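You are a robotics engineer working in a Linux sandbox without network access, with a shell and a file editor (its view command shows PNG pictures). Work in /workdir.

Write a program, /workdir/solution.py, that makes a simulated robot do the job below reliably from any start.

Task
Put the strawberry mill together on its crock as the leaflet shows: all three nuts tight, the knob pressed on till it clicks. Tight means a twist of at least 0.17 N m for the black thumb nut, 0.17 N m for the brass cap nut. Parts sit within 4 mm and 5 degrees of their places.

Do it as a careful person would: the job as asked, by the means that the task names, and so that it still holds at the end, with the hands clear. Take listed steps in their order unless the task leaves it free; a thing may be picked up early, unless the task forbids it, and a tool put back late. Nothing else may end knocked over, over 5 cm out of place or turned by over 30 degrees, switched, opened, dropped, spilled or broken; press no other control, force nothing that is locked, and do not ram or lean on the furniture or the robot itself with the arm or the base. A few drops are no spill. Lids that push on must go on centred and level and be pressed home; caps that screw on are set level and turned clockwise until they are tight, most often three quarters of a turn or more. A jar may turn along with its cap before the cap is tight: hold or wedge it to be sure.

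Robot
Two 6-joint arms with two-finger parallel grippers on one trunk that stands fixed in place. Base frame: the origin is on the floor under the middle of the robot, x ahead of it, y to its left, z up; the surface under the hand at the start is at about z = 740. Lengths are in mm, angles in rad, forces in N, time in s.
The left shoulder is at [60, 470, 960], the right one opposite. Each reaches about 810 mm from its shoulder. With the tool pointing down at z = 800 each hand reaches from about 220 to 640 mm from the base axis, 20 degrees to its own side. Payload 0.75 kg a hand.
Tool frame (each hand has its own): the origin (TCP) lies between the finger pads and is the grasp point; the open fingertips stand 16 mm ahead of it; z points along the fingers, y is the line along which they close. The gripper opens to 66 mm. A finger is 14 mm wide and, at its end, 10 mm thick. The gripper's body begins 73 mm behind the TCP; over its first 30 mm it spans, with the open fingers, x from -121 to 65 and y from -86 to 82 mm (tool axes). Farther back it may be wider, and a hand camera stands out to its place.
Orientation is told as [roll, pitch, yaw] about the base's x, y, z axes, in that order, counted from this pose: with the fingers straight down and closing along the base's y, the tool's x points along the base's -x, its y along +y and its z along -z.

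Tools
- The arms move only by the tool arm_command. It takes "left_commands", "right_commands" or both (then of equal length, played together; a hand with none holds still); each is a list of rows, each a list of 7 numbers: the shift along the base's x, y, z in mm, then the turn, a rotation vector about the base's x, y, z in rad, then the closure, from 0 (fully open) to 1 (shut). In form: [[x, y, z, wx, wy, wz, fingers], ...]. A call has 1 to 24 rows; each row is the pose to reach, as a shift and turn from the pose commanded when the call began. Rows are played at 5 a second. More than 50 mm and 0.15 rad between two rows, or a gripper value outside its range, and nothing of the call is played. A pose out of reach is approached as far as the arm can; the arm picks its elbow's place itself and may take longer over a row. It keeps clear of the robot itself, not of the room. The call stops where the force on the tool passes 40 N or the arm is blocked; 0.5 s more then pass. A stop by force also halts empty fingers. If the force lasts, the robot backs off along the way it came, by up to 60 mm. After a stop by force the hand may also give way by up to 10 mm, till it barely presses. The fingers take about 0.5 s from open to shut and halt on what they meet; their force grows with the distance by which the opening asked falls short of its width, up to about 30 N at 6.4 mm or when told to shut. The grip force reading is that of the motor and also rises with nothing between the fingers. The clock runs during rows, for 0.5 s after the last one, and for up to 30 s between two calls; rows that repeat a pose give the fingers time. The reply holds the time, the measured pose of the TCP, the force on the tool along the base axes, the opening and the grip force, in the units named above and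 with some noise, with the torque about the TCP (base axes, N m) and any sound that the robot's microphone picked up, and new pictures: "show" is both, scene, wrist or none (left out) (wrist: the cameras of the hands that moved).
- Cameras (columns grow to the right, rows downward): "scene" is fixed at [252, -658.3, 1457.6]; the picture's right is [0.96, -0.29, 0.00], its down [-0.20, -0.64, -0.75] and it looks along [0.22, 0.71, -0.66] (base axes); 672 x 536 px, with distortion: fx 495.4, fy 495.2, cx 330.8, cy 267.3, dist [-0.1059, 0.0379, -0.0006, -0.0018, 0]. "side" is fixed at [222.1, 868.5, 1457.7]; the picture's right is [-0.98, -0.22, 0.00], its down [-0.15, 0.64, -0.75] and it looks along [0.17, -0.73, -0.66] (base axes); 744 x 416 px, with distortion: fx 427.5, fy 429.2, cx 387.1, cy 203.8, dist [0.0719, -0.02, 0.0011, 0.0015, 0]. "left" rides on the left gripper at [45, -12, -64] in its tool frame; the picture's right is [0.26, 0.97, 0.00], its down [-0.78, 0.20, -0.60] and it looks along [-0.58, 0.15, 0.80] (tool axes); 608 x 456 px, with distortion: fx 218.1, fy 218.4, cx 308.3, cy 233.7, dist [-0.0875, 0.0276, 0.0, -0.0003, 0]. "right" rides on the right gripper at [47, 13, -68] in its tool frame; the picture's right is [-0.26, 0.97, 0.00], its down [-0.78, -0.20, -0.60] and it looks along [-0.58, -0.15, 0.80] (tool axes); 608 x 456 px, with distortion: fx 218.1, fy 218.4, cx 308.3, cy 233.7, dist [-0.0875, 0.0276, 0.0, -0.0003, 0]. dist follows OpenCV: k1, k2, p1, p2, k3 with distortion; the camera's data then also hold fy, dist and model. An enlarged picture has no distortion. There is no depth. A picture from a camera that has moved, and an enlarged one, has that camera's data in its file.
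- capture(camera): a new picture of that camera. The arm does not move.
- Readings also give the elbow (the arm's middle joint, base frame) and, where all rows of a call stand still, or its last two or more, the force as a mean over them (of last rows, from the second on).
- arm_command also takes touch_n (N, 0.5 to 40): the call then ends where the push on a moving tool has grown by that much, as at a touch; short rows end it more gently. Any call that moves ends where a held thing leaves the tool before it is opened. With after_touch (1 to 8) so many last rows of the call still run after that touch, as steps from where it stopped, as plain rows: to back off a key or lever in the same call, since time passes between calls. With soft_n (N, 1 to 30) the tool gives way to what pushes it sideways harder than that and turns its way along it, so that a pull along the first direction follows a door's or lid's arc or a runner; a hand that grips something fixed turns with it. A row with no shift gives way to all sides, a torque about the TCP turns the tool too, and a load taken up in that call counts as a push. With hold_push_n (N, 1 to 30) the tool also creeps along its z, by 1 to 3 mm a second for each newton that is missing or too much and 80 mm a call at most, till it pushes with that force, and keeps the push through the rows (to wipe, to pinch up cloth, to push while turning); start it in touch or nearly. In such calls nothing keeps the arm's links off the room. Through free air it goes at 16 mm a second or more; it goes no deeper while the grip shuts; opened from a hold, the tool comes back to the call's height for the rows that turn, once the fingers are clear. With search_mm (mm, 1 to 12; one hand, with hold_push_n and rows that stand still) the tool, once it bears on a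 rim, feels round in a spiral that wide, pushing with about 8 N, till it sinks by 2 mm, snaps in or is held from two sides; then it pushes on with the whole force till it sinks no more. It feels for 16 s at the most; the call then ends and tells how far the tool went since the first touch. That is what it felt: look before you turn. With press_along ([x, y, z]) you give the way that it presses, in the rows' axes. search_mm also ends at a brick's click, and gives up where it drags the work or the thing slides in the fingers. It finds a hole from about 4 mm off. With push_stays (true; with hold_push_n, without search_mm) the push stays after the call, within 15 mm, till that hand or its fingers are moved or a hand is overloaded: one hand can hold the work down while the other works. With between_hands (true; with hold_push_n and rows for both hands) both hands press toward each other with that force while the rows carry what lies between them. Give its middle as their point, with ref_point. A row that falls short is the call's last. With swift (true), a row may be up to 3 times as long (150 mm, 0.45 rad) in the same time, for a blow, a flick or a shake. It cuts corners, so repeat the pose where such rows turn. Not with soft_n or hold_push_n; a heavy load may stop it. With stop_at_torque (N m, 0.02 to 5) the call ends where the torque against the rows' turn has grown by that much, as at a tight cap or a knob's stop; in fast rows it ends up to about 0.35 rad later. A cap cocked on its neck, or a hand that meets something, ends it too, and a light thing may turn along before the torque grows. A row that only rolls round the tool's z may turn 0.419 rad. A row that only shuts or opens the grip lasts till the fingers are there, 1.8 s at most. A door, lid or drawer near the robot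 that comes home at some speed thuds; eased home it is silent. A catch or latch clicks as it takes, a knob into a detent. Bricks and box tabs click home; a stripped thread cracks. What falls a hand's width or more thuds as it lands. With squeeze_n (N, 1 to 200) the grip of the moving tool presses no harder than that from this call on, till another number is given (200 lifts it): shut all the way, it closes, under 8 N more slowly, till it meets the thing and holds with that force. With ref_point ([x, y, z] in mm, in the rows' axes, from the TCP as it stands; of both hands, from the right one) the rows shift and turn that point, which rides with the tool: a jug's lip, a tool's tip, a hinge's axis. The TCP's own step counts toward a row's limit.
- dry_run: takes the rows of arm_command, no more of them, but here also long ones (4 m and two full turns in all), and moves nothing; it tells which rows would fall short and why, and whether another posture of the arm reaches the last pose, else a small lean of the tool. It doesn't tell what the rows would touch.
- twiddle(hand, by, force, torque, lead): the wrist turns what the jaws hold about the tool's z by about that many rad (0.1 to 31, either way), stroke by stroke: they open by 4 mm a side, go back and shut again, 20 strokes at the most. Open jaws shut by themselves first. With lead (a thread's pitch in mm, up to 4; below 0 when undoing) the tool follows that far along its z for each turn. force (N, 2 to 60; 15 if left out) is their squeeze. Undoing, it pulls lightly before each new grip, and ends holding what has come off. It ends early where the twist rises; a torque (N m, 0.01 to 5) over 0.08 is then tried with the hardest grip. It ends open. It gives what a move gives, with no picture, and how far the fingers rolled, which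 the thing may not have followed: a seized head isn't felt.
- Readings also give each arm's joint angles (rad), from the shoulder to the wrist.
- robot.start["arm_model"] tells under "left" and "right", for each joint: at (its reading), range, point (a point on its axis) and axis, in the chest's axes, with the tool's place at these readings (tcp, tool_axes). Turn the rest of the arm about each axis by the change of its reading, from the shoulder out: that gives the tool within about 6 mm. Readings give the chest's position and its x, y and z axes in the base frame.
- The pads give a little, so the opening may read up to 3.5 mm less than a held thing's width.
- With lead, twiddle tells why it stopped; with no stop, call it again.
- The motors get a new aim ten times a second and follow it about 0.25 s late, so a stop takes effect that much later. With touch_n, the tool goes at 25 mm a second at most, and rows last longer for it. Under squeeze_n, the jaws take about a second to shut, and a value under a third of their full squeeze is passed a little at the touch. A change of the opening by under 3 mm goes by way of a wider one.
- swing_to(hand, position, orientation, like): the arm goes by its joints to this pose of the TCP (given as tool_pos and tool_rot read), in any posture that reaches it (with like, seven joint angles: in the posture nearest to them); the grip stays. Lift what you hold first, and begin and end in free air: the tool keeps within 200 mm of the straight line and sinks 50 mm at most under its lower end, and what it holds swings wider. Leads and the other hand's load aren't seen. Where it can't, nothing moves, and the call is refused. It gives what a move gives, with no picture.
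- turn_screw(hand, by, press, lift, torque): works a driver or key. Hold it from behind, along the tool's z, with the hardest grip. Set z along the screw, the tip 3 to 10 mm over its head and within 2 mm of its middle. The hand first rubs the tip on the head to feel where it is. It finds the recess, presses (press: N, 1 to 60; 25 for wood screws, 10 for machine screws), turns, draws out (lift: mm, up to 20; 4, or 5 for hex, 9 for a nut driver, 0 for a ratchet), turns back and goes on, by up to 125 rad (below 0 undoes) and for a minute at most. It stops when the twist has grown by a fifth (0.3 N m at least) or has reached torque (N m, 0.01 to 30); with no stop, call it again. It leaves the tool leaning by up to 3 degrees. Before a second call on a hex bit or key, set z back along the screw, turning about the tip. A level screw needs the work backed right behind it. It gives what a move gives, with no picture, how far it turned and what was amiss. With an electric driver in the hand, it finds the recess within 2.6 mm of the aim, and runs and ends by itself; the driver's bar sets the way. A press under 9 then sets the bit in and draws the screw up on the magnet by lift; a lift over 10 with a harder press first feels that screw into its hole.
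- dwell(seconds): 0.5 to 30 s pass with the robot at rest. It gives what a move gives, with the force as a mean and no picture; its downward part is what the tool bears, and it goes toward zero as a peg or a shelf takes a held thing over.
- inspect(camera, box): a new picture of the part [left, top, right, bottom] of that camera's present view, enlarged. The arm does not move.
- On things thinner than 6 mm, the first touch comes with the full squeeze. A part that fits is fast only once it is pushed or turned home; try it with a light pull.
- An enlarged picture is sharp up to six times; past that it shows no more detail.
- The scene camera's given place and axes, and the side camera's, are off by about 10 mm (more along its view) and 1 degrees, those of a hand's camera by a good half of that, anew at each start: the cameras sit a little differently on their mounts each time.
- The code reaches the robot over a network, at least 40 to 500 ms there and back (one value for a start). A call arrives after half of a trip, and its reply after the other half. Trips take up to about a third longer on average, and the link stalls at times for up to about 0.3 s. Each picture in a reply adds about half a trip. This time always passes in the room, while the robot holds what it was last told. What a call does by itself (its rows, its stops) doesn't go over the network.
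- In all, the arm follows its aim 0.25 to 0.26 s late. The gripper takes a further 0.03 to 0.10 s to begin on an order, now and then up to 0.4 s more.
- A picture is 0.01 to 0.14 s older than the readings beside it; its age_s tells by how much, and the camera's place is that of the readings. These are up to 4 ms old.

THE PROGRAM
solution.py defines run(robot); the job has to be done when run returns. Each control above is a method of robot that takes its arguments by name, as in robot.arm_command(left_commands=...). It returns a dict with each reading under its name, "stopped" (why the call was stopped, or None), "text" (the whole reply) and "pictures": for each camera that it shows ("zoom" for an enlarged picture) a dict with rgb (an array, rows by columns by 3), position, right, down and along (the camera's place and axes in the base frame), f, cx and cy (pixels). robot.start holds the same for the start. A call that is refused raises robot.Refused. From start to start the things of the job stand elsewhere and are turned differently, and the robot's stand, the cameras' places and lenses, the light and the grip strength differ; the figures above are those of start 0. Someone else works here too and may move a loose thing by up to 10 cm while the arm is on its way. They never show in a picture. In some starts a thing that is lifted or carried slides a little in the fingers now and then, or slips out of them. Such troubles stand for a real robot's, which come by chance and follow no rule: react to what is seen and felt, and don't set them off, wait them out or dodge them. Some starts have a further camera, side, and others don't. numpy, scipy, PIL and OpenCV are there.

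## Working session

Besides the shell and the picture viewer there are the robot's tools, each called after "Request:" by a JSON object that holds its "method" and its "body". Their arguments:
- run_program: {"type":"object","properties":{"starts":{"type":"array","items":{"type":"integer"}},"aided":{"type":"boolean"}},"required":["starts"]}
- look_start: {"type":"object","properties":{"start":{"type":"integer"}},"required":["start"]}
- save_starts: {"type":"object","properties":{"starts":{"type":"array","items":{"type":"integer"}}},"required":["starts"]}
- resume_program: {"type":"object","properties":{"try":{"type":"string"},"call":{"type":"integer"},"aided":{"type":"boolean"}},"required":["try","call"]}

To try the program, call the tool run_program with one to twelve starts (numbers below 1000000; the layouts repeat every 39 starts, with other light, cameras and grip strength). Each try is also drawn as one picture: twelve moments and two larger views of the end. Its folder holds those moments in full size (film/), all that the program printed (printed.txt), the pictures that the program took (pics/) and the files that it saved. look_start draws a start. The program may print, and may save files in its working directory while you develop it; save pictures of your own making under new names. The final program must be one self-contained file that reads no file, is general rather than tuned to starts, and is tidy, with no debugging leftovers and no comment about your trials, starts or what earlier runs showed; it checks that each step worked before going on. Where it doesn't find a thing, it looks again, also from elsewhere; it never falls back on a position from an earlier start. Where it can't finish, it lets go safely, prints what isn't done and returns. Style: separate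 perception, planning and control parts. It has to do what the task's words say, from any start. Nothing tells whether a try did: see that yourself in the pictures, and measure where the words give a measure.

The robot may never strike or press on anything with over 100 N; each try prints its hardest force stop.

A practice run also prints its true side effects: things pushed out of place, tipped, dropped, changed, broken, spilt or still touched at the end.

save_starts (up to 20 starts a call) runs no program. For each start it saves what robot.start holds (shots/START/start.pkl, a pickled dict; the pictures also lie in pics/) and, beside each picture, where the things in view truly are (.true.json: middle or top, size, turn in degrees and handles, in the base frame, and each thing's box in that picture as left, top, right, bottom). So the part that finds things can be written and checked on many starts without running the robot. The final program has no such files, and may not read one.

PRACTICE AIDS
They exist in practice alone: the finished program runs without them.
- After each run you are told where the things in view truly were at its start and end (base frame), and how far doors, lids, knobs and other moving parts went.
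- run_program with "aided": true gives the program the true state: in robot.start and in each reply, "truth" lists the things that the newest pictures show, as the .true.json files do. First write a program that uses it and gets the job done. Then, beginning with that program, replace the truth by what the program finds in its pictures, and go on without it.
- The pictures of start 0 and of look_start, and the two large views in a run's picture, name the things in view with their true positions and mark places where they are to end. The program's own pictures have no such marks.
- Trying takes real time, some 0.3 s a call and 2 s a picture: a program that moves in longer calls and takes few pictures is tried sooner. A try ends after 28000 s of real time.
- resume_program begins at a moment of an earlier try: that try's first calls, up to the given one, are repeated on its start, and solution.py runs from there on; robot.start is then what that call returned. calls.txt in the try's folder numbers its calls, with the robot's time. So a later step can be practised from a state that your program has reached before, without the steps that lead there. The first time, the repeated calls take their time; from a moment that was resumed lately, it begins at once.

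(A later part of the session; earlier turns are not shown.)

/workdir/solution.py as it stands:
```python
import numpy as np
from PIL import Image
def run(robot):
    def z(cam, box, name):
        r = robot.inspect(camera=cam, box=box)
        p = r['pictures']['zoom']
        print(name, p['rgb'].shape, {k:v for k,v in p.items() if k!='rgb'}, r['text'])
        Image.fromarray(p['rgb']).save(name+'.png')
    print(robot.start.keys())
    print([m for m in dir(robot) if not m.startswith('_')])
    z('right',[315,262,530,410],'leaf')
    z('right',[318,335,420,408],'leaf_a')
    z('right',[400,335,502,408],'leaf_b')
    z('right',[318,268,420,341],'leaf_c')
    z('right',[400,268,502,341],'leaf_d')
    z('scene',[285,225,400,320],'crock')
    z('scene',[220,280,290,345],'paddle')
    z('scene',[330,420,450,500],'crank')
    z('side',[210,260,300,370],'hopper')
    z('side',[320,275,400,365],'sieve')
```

View /workdir/view/a.png

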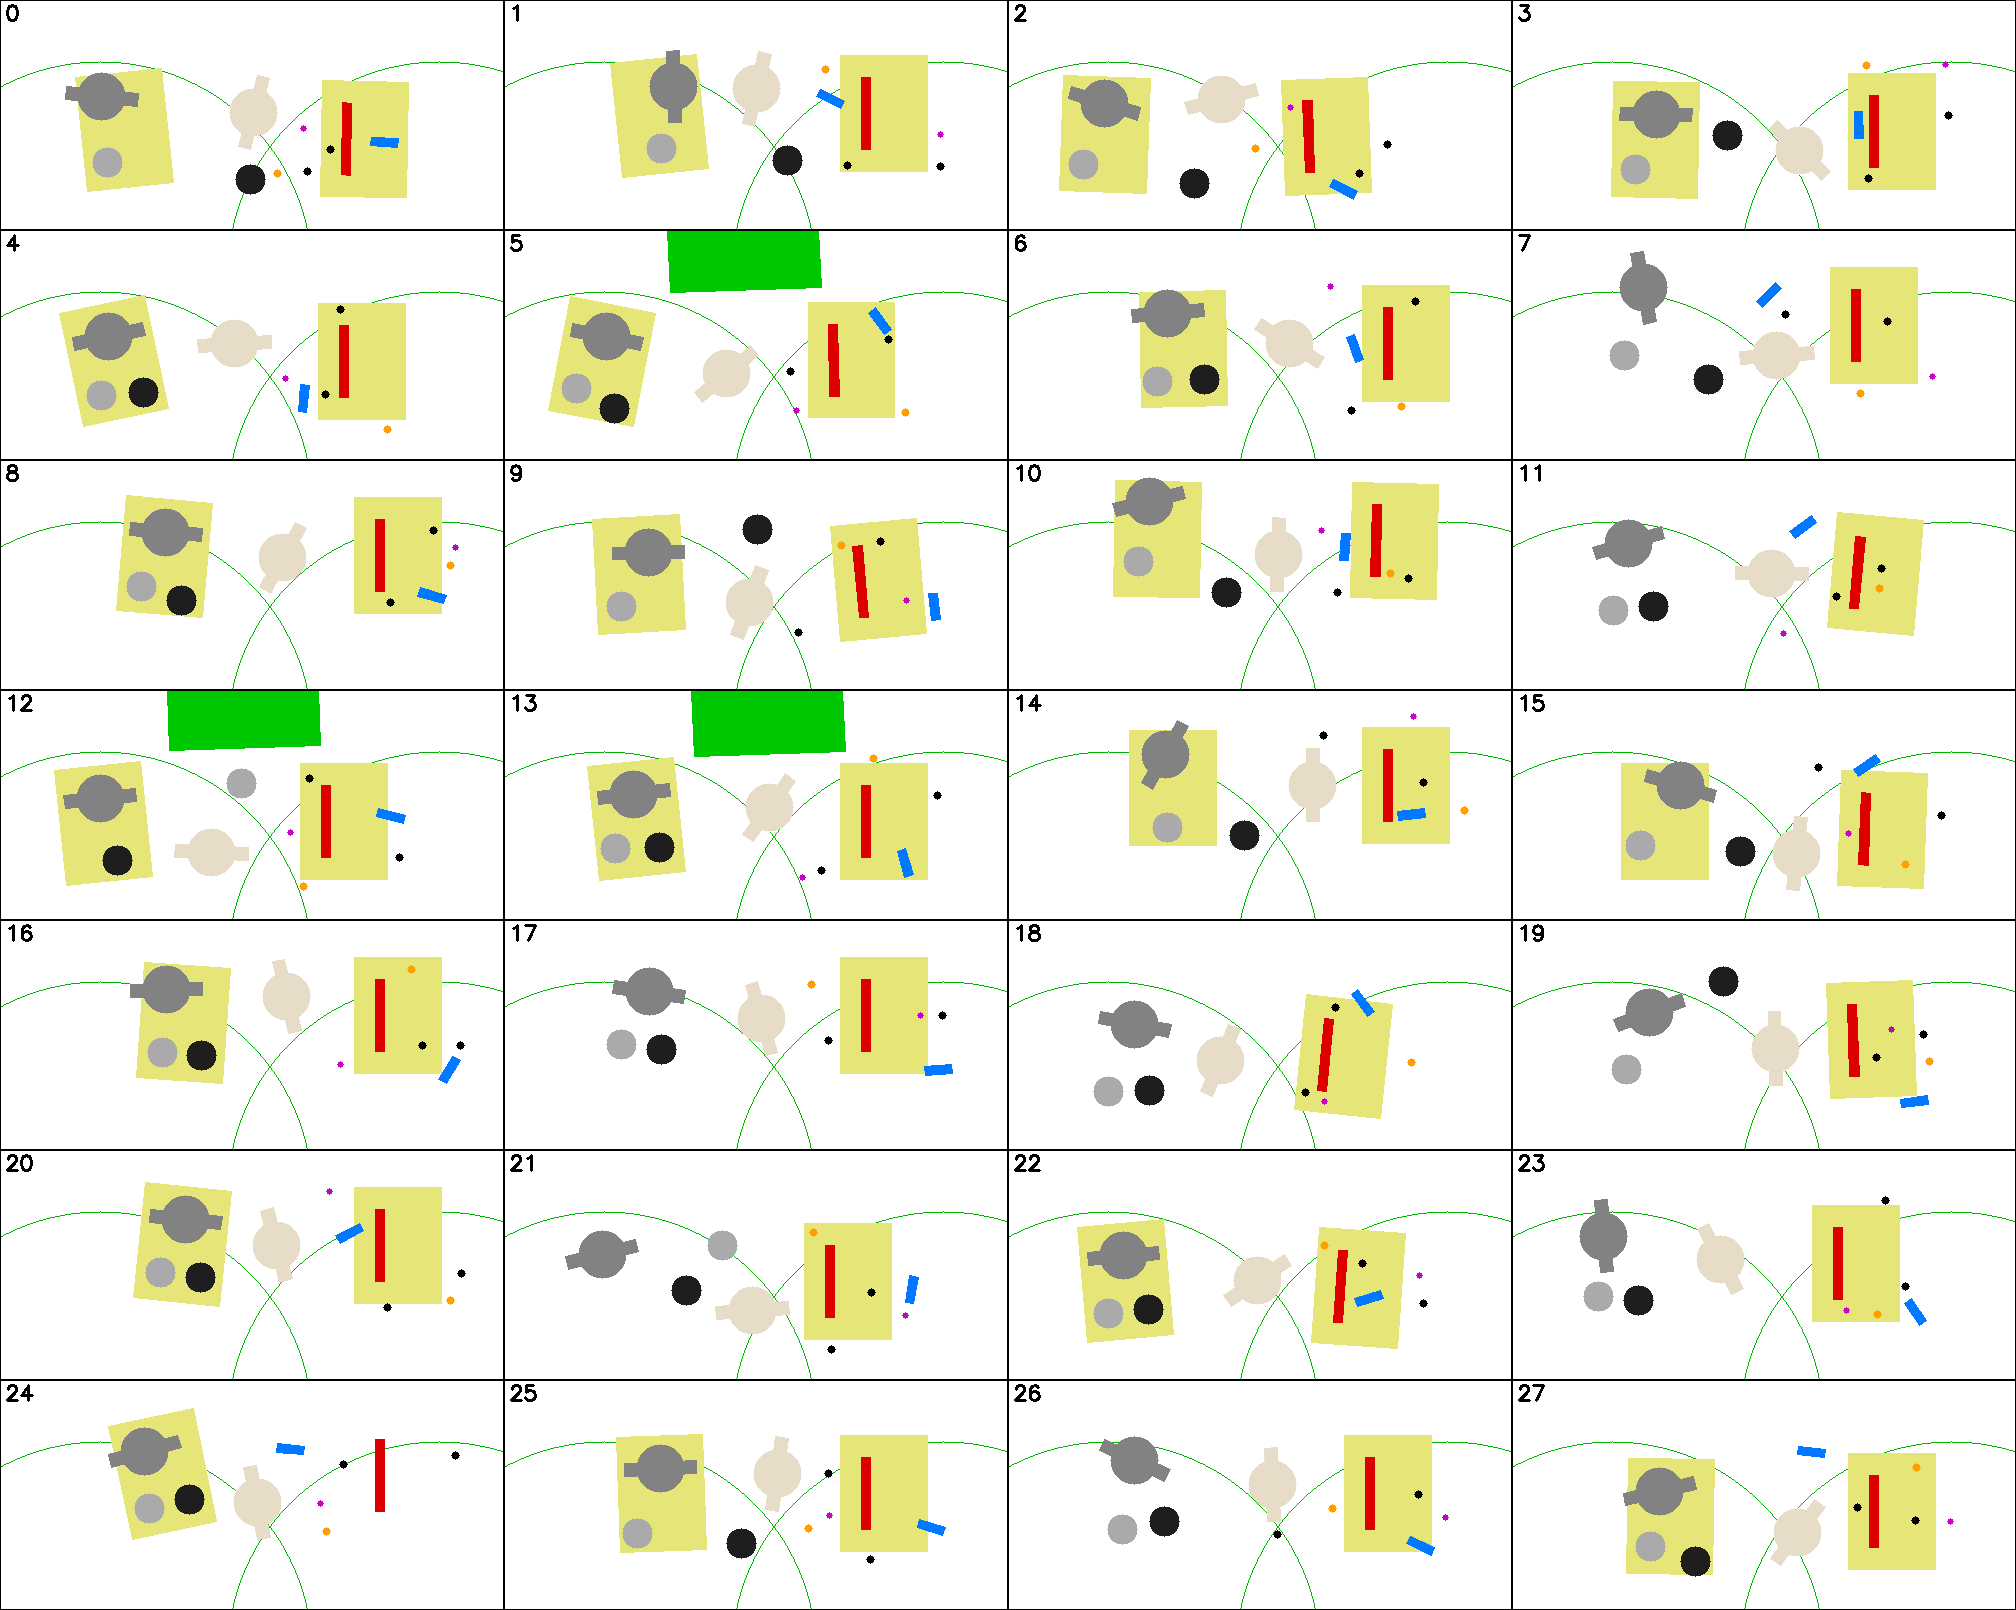

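```bash
cd /workdir; cat > dev/xlib.py <<'E'
import numpy as np, pickle, cv2
from scipy.spatial.transform import Rotation as Rot
R0=np.diag([-1.,1,-1])
SH={'left':np.array([60.,470,960]),'right':np.array([60.,-470,960])}
def rv(v): return Rot.from_rotvec(v).as_matrix()
def lg(R): return Rot.from_matrix(R).as_rotvec()
def Rz(a): return rv([0,0,a])
def Ry(a): return rv([0,a,0])
def toolR(yaw,lean=0): return Rz(yaw)@Ry(-lean)@R0
LOG=[]
class Arm:
    def __init__(s,robot,name,state): s.r=robot;s.n=name;s.st=state;s.grip=0.0
    @property
    def pos(s): return np.array(s.st[s.n+'_tool_pos'])
    @property
    def R(s): return Rot.from_euler('xyz',s.st[s.n+'_tool_rot']).as_matrix()@R0
    @property
    def F(s): return np.array(s.st[s.n+'_contact_force'])
    @property
    def gap(s): return s.st[s.n+'_finger_gap']
    def upd(s,r):
        for k,v in r.items():
            if k!='pictures': s.st[k]=v
        return r
    def rows(s,rows,**k):
        return s.upd(s.r.arm_command(**{s.n+'_commands':[[float(x) for x in r] for r in rows]},**k))
    def shift(s,d,w=(0,0,0),step=35,astep=0.12,hold=1,**k):
        d=np.array(d,float);w=np.array(w,float)
        n=int(max(1,np.ceil(np.linalg.norm(d)/step),np.ceil(np.linalg.norm(w)/astep)))
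        while n>0:
            m=min(n,22); f=m/n
            rows=[[*(d*f*(i+1)/m),*(w*f*(i+1)/m),s.grip] for i in range(m)]
            r=s.rows(rows+[rows[-1]]*hold,**k)
            if r['stopped']: print('stopped',r['stopped']); break
            d=d*(1-f);w=w*(1-f);n-=m
        return r
    def go(s,p,R,it=2,**k):
        for i in range(it):
            r=s.shift(np.array(p)-s.pos,lg(R@s.R.T),**k)
        return r
    def setgrip(s,g,**k):
        s.grip=g; return s.rows([[0,0,0,0,0,0,g]]*3,**k)
    def az(s,p): d=np.array(p)-SH[s.n]; return np.arctan2(d[1],d[0])
    def rec(s,tag,r):
        for c,p in r['pictures'].items(): LOG.append(dict(tag=tag,cam=s.n,kind=c,pic=p,st={k:v for k,v in s.st.items() if k not in('pictures','text','arm_model')}))
    def shot(s,tag):
        r=s.r.capture(camera=s.n); s.rec(tag,r); return r['pictures'][s.n]
    def zoom(s,tag,pic,P,rad):
        d=np.array(P)-pic['position']; c=np.array([d@pic['right'],d@pic['down'],d@pic['along']])
        x,y=c[:2]/c[2]; r2=x*x+y*y; k=1+pic['dist'][0]*r2+pic['dist'][1]*r2*r2
        u=pic['f']*x*k+pic['cx']; v=pic['f']*y*k+pic['cy']; h=rad*pic['f']/c[2]
        H,W=pic['rgb'].shape[:2]
        box=[int(max(0,u-h*4/3)),int(max(0,v-h)),int(min(W,u+h*4/3)),int(min(H,v+h))]
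        r=s.r.inspect(camera=s.n,box=box); s.rec(tag,r); return r['pictures']['zoom']
def save(): pickle.dump(LOG,open('log.pkl','wb'))
def truth(st,name): return [t for t in st['truth'] if t['name']==name]
E
cat > dev/x1.py <<'E'
def run(robot):
    st=dict(robot.start); T=st['truth']
    L=Arm(robot,'left',st); Rr=Arm(robot,'right',st)
    A=Rr
    A.go([400,-250,900],toolR(0.5),it=1); print(A.pos,st['right_tool_rot']); 
    print(st['text'])
    for ax in (0,1,2):
        p0=A.pos;R_=A.R;c=0
        for d in [1,1,1,1,2,2,2,2,-1,-1,-1,-1,-2,-2,-2,-2,-2,-2,-2,-2,2,2,2,2]:
            v=np.zeros(3);v[ax]=d;c+=d;A.shift(v)
            print(ax,c,np.round(A.pos-p0,1),np.round(np.degrees(lg(A.R@R_.T)),2),A.F,st['time'])
    def c(n,i=0): return np.array([t for t in T if t['name']==n][i]['centre'])
    def view(A,n,dist,rad,dy=0,lean=0,i=0,off=22):
        P=c(n,i); R=toolR(A.az(P)+dy,lean); p=P-R@np.array([off,0,dist])
        A.go(p,R); print(n,np.round(A.pos-p,1),np.round(np.degrees(lg(A.R@R.T)),1),st[A.n+'_joint angles'])
        pic=A.shot(n); A.zoom(n,pic,P,rad)
    view(A,'red bridge bar',110,90)
    view(A,'red bridge bar',110,90,dy=1.0)
    view(A,'mill crank',60,48)
    view(A,'mill crank',60,48,dy=-1.2)
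    view(A,'mill crank',70,48,lean=0.5,off=0)
    view(A,'black thumb nut',50,25)
    view(A,'black thumb nut',60,25,lean=0.5,off=0)
    view(A,'brass cap nut',60,25,lean=0.5,off=0)
    view(A,'brass cap nut',50,25)
    view(A,'red crank knob',110,35,lean=0.3)
    A.go([350,-250,1000],toolR(0.5),it=1)
    view(A,'stoneware crock',170,110,lean=0.3)
    A.go([330,-300,1000],toolR(0.5),it=1)
    A=L
    view(A,'stoneware crock',170,110,lean=0.1)
    view(A,'mill paddle',120,60)
    view(A,'mill paddle',100,55,lean=0.5,off=0)
    view(A,'sieve disc',100,55)
    view(A,'sieve disc',90,50,lean=0.5,off=0)
    view(A,'mill hopper',140,105,lean=0.2)
    view(A,'mill hopper',140,105,lean=0.7,off=0)
    view(A,'mill hopper',130,105,dy=1.2)
    save()
E
cat dev/xlib.py dev/x1.py > solution.py
```

```text
(no output)
```

Request:
{"method": "run_program", "body": {"starts": [0], "aided": true}}

```text
start 0: the program ran to its end; ended at 196 s after 151 calls; force stops 0; side effects: none; picture: runs/005_start0/film.png
truly, at the start (base frame, mm): stoneware crock middle [507.0, 45.0, 795.0], turned 165.0 degrees; mill hopper middle [552.0, 467.0, 775.0], turned -95.0 degrees; sieve disc middle [369.0, 451.0, 754.0], turned 96.0 degrees; mill paddle middle [322.0, 53.0, 773.0], turned -3.0 degrees; red bridge bar middle [434.0, -213.0, 759.0], turned -1.0 degrees; mill crank middle [425.0, -318.0, 757.0], turned -93.0 degrees; black thumb nut middle [344.0, -103.0, 747.0], turned -62.0 degrees; black thumb nut middle [404.0, -167.0, 751.0], turned 153.0 degrees; brass cap nut middle [337.0, -21.0, 748.0], turned 6.0 degrees; red crank knob middle [462.0, -93.0, 757.0], turned -96.0 degrees; yellow hopper tray middle [459.0, 405.0, 749.0], turned -84.0 degrees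; yellow crank tray middle [433.0, -263.0, 748.0], turned -91.0 degrees
truly, at the end (base frame, mm): stoneware crock middle [507.0, 45.0, 795.0], turned 165.0 degrees; mill hopper middle [552.0, 467.0, 775.0], turned -95.0 degrees; sieve disc middle [369.0, 451.0, 754.0], turned 96.0 degrees; mill paddle middle [322.0, 53.0, 773.0], turned -3.0 degrees; red bridge bar middle [434.0, -213.0, 759.0], turned -1.0 degrees; mill crank middle [425.0, -318.0, 757.0], turned -93.0 degrees; black thumb nut middle [344.0, -103.0, 747.0], turned -62.0 degrees; black thumb nut middle [404.0, -167.0, 751.0], turned 153.0 degrees; brass cap nut middle [337.0, -21.0, 748.0], turned 6.0 degrees; red crank knob middle [462.0, -93.0, 757.0], turned -96.0 degrees; yellow hopper tray middle [459.0, 405.0, 749.0], turned -84.0 degrees; green napkin middle [764.0, 541.0, 755.0]; yellow crank tray middle [433.0, -263.0, 748.0], turned -91.0 degrees; teal t-shirt middle [514.0, 880.0, 742.0]
3.1 2.7 8.6] [ 0.29 -0.3   0.11] [2.3 1.2 0.1] 81.5
2 4 [4.  3.4 8.6] [ 0.43 -0.55  0.11] [4.1 2.8 1.1] 82.8
2 2 [4.3 3.7 8.4] [ 0.54 -0.75  0.11] [3.  1.4 1.5] 84.1
2 0 [4.4 3.9 7.3] [ 0.57 -0.93  0.11] [1.6 0.5 1.5] 85.4
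2 -2 [4.9 4.1 5.8] [ 0.73 -1.1   0.11] [1.9 0.8 3.6] 86.7
2 -4 [4.5 3.9 3.8] [ 0.79 -1.2   0.11] [2.  1.6 3.3] 88.0
2 -6 [4.7 4.3 2.9] [ 0.79 -1.2   0.11] [0.2 0.3 3.2] 89.3
2 -8 [4.7 4.2 0.6] [ 0.79 -1.2  -0.  ] [0.8 0.7 3.2] 90.6
2 -6 [4.2 4.  0.3] [ 0.73 -1.1  -0.  ] [ 0.8 -1.3  2.6] 91.9
2 -4 [2.6 3.  0.4] [ 0.48 -0.65 -0.  ] [-1.3 -0.9  0. ] 93.2
2 -2 [1.9 2.5 0.3] [ 0.3  -0.43 -0.  ] [-0.9 -1.5 -0.9] 94.5
2 0 [1.  2.1 0.7] [ 0.11 -0.2   0.  ] [-0.3 -0.7 -1.1] 95.8
red bridge bar [-0.4  0.1 -0.1] [ 0.1 -0.2  0.2] [0.604, 0.52, 0.0, 1.47, -0.002, 1.148, -0.003]
red bridge bar [-0.7  0.7 -0.6] [-0.1  0.4  0.2] [0.644, 0.496, 0.0, 1.513, 0.002, 1.138, -0.963]
mill crank [0.7 0.3 1.5] [-0.3 -0.3 -0.5] [0.398, 0.445, 0.0, 1.798, -0.009, 0.897, 0.017]
mill crank [-0.3  0.2  0. ] [ 0.  -0.3 -0.9] [0.346, 0.41, 0.0, 1.864, -0.002, 0.862, 1.166]
mill crank [ 3.4 -4.5  2.6] [ 0.3 -0.3 -0.8] [0.377, 0.148, 0.0, 2.419, 0.059, 0.068, -0.061]
black thumb nut [-0.1 -0.1  0. ] [-0.2 -0.1  0.1] [0.915, 0.672, 0.0, 1.466, -0.005, 1.005, 0.002]
black thumb nut [-1.7  0.1 -0.4] [ 0.3  0.1 -0.1] [0.915, 0.368, 0.0, 2.152, 0.016, 0.12, -0.012]
brass cap nut [ 2.  -0.6  0. ] [-0.1 -0.1 -0.4] [1.014, 0.504, 0.0, 1.876, -0.007, 0.262, 0.007]
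brass cap nut [ 0.   0.2 -1. ] [-0.   0.3 -0.1] [1.016, 0.887, 0.0, 1.047, 0.003, 1.211, -0.003]
red crank knob [-0.8  1.5  0.3] [ 0.2 -0.  -0.2] [0.756, 0.552, 0.0, 1.447, 0.0, 0.841, 0.007]
stoneware crock [ -9.  -25.2 -11.7] [-1.3  2.1 -2.3] [0.84, 1.049, 0.0, 0.225, 0.005, 1.611, 0.026]
stoneware crock [-19.6  37.1  -0.1] [0.8 2.1 9.2] [0.737, 0.988, 0.0, 0.279, 0.003, 1.812, 0.136]
mill paddle [-1.5  1.4 -0.6] [ 0.2 -0.  -0.3] [1.012, 0.621, 0.0, 1.21, -0.002, 1.312, -0.003]
mill paddle [ 0.3 -1.   7.4] [-1.2 -0.5  0. ] [1.009, 0.213, 0.0, 2.084, 0.012, 0.325, -0.01]
sieve disc [ 0.1 -0.7  0.6] [0.1 0.1 0. ] [0.065, 0.148, 0.0, 2.126, -0.003, 0.871, 0.005]
sieve disc [0.5 0.3 0.1] [-0.3 -0.   0.4] [0.058, -0.143, 0.0, 2.744, 0.059, 0.042, -0.054]
mill hopper [ 0.9 -0.4  0.3] [ 0.1  0.1 -0.3] [0.007, 0.377, 0.0, 1.548, 0.0, 1.018, -0.005]
mill hopper [0.6 1.4 0.5] [0.  0.1 0.3] [0.003, 0.04, 0.0, 2.361, -0.063, 0.042, 0.065]
mill hopper [-0.6  0.2 -0.3] [0.1 0.5 0.5] [-0.035, 0.567, 0.0, 1.26, -0.002, 1.323, 1.166]
```

```bash
cd /workdir; sed -n 1,1p runs/005_start0/printed.txt; sed -n 21,75p runs/005_start0/printed.txt | cut -c1-100; cat > dev/showlog.py <<'E'
import pickle,sys,numpy as np,cv2
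L=pickle.load(open(sys.argv[1],'rb')); idx=[int(a) for a in sys.argv[3:]]; cols=int(sys.argv[2])
ts=[]
for i in idx:
    im=L[i]['pic']['rgb'][:,:,::-1].copy(); t=np.zeros((456,608,3),np.uint8); im=im[:456,:608]; t[:im.shape[0],:im.shape[1]]=im
    cv2.putText(t,f"{i} {L[i]['tag']}",(3,14),0,0.5,(0,255,0)); ts.append(t)
while len(ts)%cols: ts.append(ts[0]*0)
cv2.imwrite('/workdir/view/a.png',np.vstack([np.hstack(ts[i:i+cols]) for i in range(0,len(ts),cols)]))
E
python3 dev/showlog.py runs/005_start0/log.pkl 3 0 1 5 9 11 13 15 19 22
```

```text
[ 397.1 -251.2  907.7] [0.016, 0.002, 0.502]
chest axes: [[1.0, 0.0, 0.0], [0.0, 1.0, 0.0], [0.0, 0.0, 1.0]]
0 1 [ 0.3  0.  -2.3] [-0.08  0.15  0.06] [-1.6 -0.6  2.7] 4.0
0 2 [ 0.2 -0.3 -3.8] [-0.3   0.42  0.06] [-4.4 -2.3  0.5] 5.3
0 3 [ 0.3 -0.7 -5.4] [-0.44  0.68  0.12] [-8.2 -4.2 -0.2] 6.6
0 4 [ 1.2 -0.6 -5.3] [-0.44  0.68  0.06] [-7.6 -3.  -0.3] 7.8
0 6 [ 2.9 -0.7 -6. ] [-0.44  0.68  0.06] [-7.4 -4.4 -0.1] 9.1
0 8 [ 5.4 -0.8 -6.7] [-0.44  0.68  0.06] [-8.6 -3.8 -0.7] 10.4
0 10 [ 7.  -0.7 -6.6] [-0.44  0.68  0.06] [-7.6 -4.3 -0.6] 11.7
0 12 [ 9.4 -0.7 -6.4] [-0.44  0.68  0.06] [-8.  -3.5 -1.4] 13.0
0 11 [ 9.7 -0.6 -6.3] [-0.38  0.57  0.06] [-2.8 -0.6  0.9] 14.3
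0 10 [ 9.9 -0.5 -6.3] [-0.38  0.57  0.06] [-2.3 -1.1  0.8] 15.6
0 9 [10.2 -0.5 -6.4] [-0.28  0.5   0.06] [2.6 1.3 0.3] 16.9
0 8 [10.2 -0.5 -6.6] [-0.28  0.5   0.06] [3.4 2.1 2.2] 18.2
0 6 [ 9.1 -1.  -7.5] [-0.38  0.58 -0.06] [6.4 2.4 0.2] 19.5
0 4 [ 7.2 -2.1 -9.7] [-0.47  0.85 -0.17] [ 7.4  4.4 -1.4] 20.8
0 2 [  5.1  -1.8 -11.3] [-0.55  1.01 -0.17] [10.2  4.7 -1.3] 22.1
0 0 [  3.4  -2.4 -10.9] [-0.55  1.01 -0.17] [10.1  4.8 -1. ] 23.4
0 -2 [  1.9  -2.3 -10.1] [-0.52  0.96 -0.17] [ 8.6  3.8 -1.4] 24.6
0 -4 [ -1.   -2.2 -10.5] [-0.52  0.96 -0.17] [ 8.6  5.3 -0.6] 25.9
0 -6 [-2.8 -2.2 -9.9] [-0.52  0.95 -0.06] [ 8.4  4.4 -1.3] 27.2
0 -8 [ -5.   -2.7 -10.4] [-0.52  0.95 -0.06] [ 9.   4.  -1.2] 28.5
0 -6 [ -5.2  -2.7 -10.4] [-0.52  0.95 -0.06] [ 3.8  1.6 -1.9] 29.8
0 -4 [ -5.4  -2.8 -10.3] [-0.58  1.06 -0.06] [-2.  -2.8 -1.8] 31.1
0 -2 [-4.9 -2.6 -9.7] [-0.58  1.06 -0.06] [-5.1 -3.3 -2.5] 32.4
0 0 [-3.1 -1.4 -7.8] [-0.41  0.75  0.  ] [-7.5 -3.7 -1. ] 33.7
1 1 [0.2 0.2 0.9] [0. 0. 0.] [-7.7 -4.1 -2.1] 35.0
1 2 [0.9 0.5 1.4] [ 0.03 -0.05 -0.  ] [-7.9 -5.3 -0.8] 36.3
1 3 [1.7 1.3 1.1] [ 0.08 -0.15 -0.06] [-7.2 -5.4  0.2] 37.6
1 4 [1.9 1.6 1.3] [ 0.08 -0.15 -0.06] [-6.6 -5.7 -0.8] 38.9
1 6 [2.5 3.1 0.8] [ 0.08 -0.15 -0.06] [-7.2 -6.7 -1.2] 40.2
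1 8 [2.1 5.5 0.7] [ 0.03 -0.05 -0.06] [-6.5 -4.9 -0.8] 41.5
1 10 [2.6 7.1 0.8] [ 0.03 -0.05 -0.17] [-7.1 -5.4 -0.8] 42.8
1 12 [2.6 8.5 0.4] [ 0.03 -0.05 -0.17] [-8.  -6.3 -1.7] 44.0
1 11 [2.6 8.6 0.6] [ 0.03 -0.05 -0.17] [-5.  -4.3 -0.6] 45.4
1 10 [2.8 8.8 0.7] [ 0.03 -0.05 -0.17] [-3.6 -2.6  0.8] 46.6
1 9 [2.9 8.8 0.7] [ 0.03 -0.05 -0.17] [-3.2 -2.6 -0.8] 47.9
1 8 [3.  8.9 0.8] [ 0.03 -0.05 -0.17] [-0.7 -0.6  0.4] 49.2
1 6 [3.1 9.  0.9] [ 0.14 -0.25  0.06] [2.5 1.7 0.8] 50.5
1 4 [ 3.9  6.7 -0.3] [ 0.08 -0.15  0.17] [5.6 3.7 1.3] 51.8
1 2 [ 3.8  5.2 -1. ] [ 0.03 -0.05  0.17] [6.7 5.4 0.6] 53.1
1 0 [ 4.   3.3 -1.6] [-0.06  0.1   0.17] [ 7.5  5.7 -0.6] 54.4
1 -2 [ 3.6  1.3 -2.7] [-0.11  0.2   0.06] [ 9.1  5.7 -1.7] 55.7
1 -4 [ 3.7 -1.2 -3.1] [-0.11  0.2   0.06] [ 8.2  6.7 -2.4] 57.0
1 -6 [ 2.9 -3.  -2.6] [-0.11  0.2   0.06] [ 8.2  5.6 -1. ] 58.2
1 -8 [ 3.  -4.7 -3.1] [-0.06  0.23  0.06] [ 8.6  5.4 -1.8] 59.5
1 -6 [ 2.8 -4.9 -3.1] [-0.09  0.28  0.06] [ 5.3  2.8 -2.4] 60.8
1 -4 [ 2.7 -4.9 -3. ] [-0.09  0.28  0.06] [ 1.   0.7 -1.3] 62.1
1 -2 [ 2.8 -4.8 -2.8] [-0.16  0.3  -0.17] [-2.4 -1.8 -2. ] 63.4
1 0 [ 1.4 -3.3 -2.5] [-0.16  0.3  -0.17] [-4.1 -3.3 -1.7] 64.7
2 1 [0.4 0.2 1. ] [-0.05  0.1  -0.  ] [-4.6 -3.8 -2.9] 66.0
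2 2 [0.6 0.5 1.9] [-0.05  0.1  -0.  ] [-4.4 -3.2 -2.8] 67.3
2 3 [0.4 0.5 2.2] [-0.08  0.15  0.  ] [-3.3 -2.2 -3.2] 68.6
2 4 [0.5 0.6 2.4] [-0.08  0.15  0.  ] [-1.1 -1.9 -2.3] 69.9
2 6 [0.  0.2 3.6] [-0.22  0.4   0.  ] [-2.  -1.7 -4.3] 71.2
2 8 [0.  0.5 4.7] [-0.27  0.5   0.  ] [-1.4 -0.8 -4.7] 72.4
```

View /workdir/view/a.png

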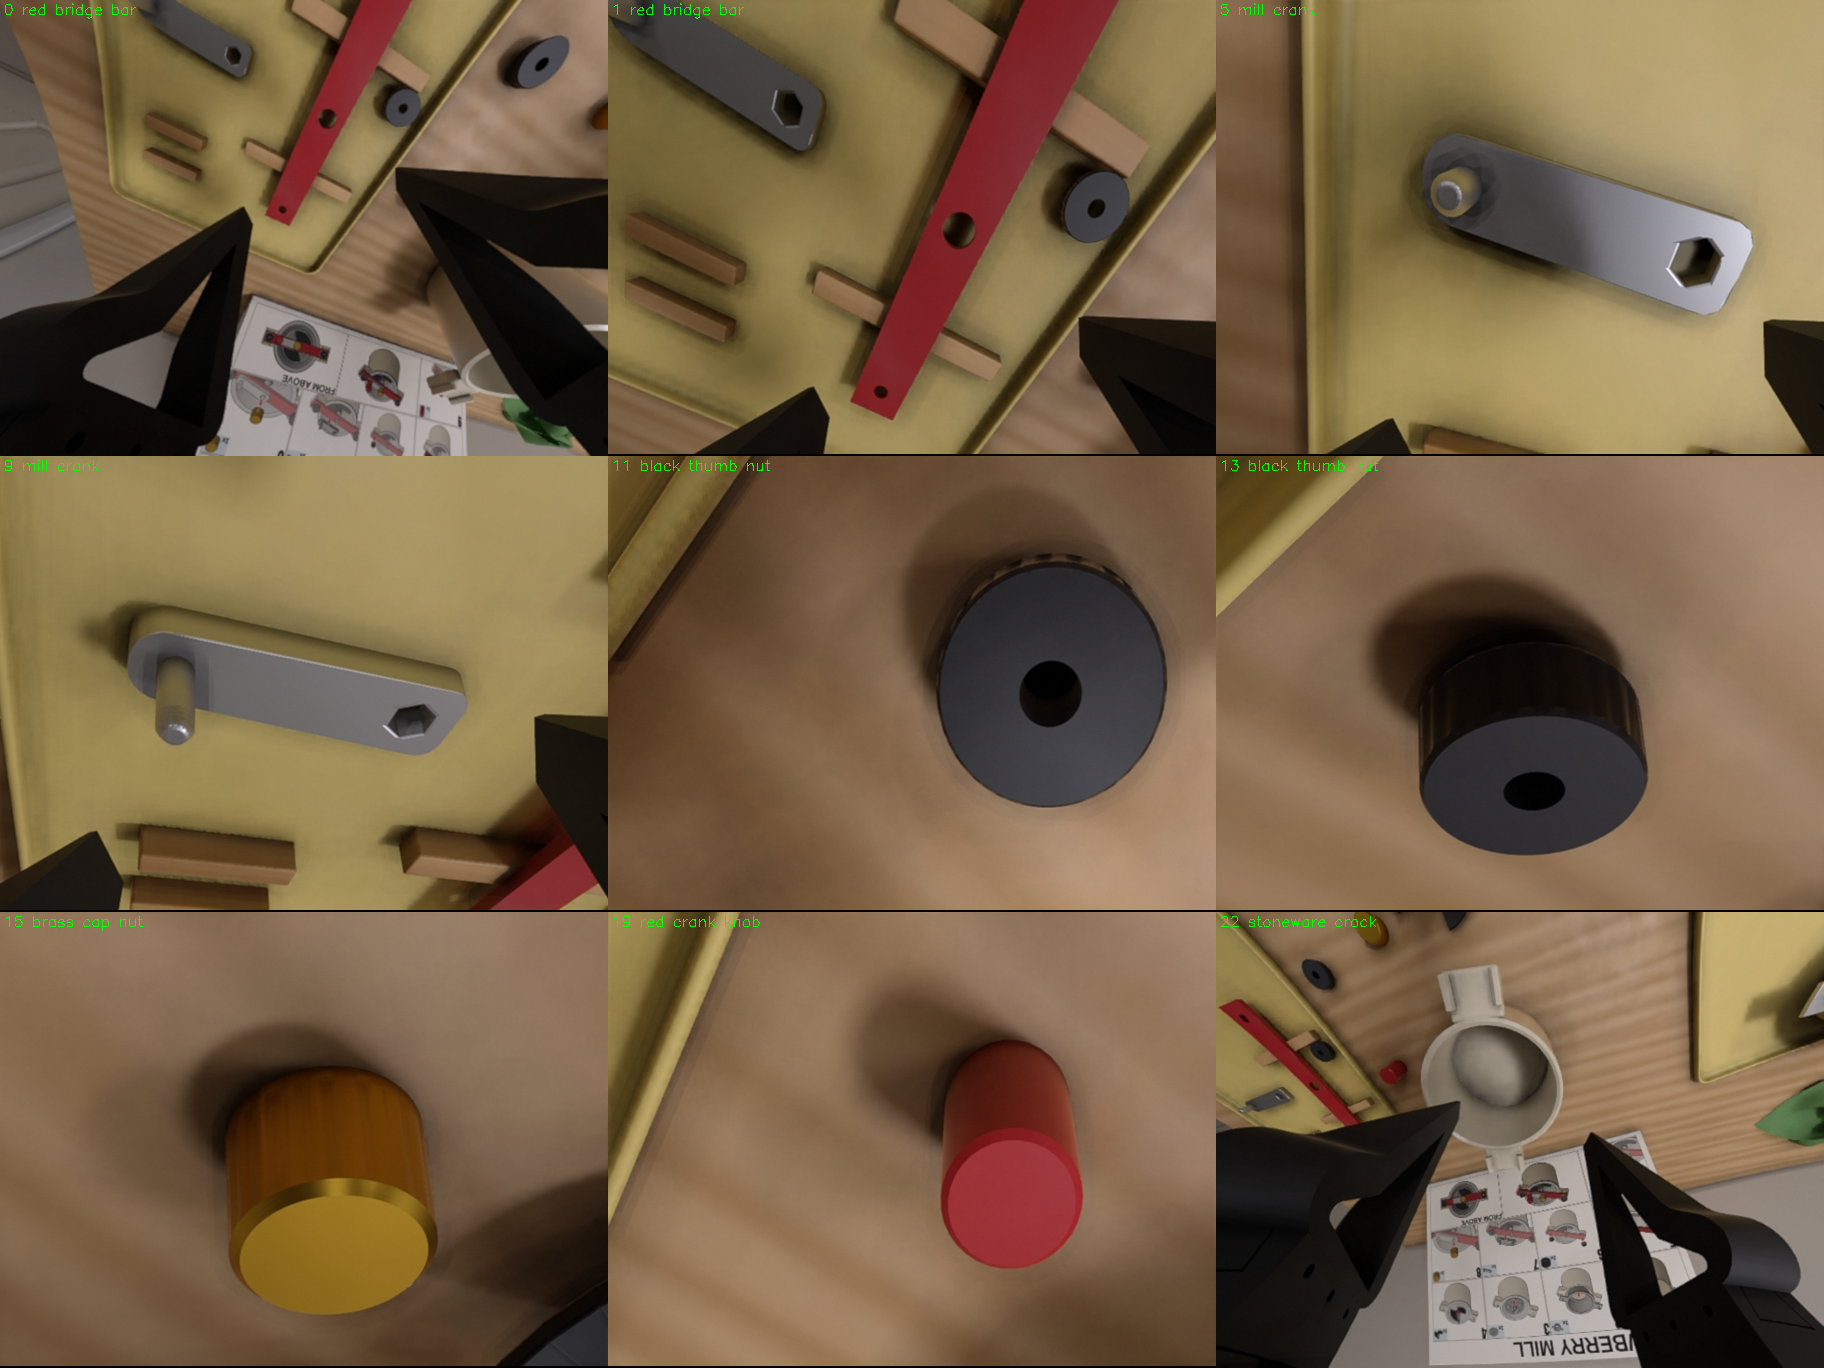

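```bash
cd /workdir; python3 dev/showlog.py runs/005_start0/log.pkl 3 23 25 27 29 31 33 35 37 21
```

```text
(no output)
```

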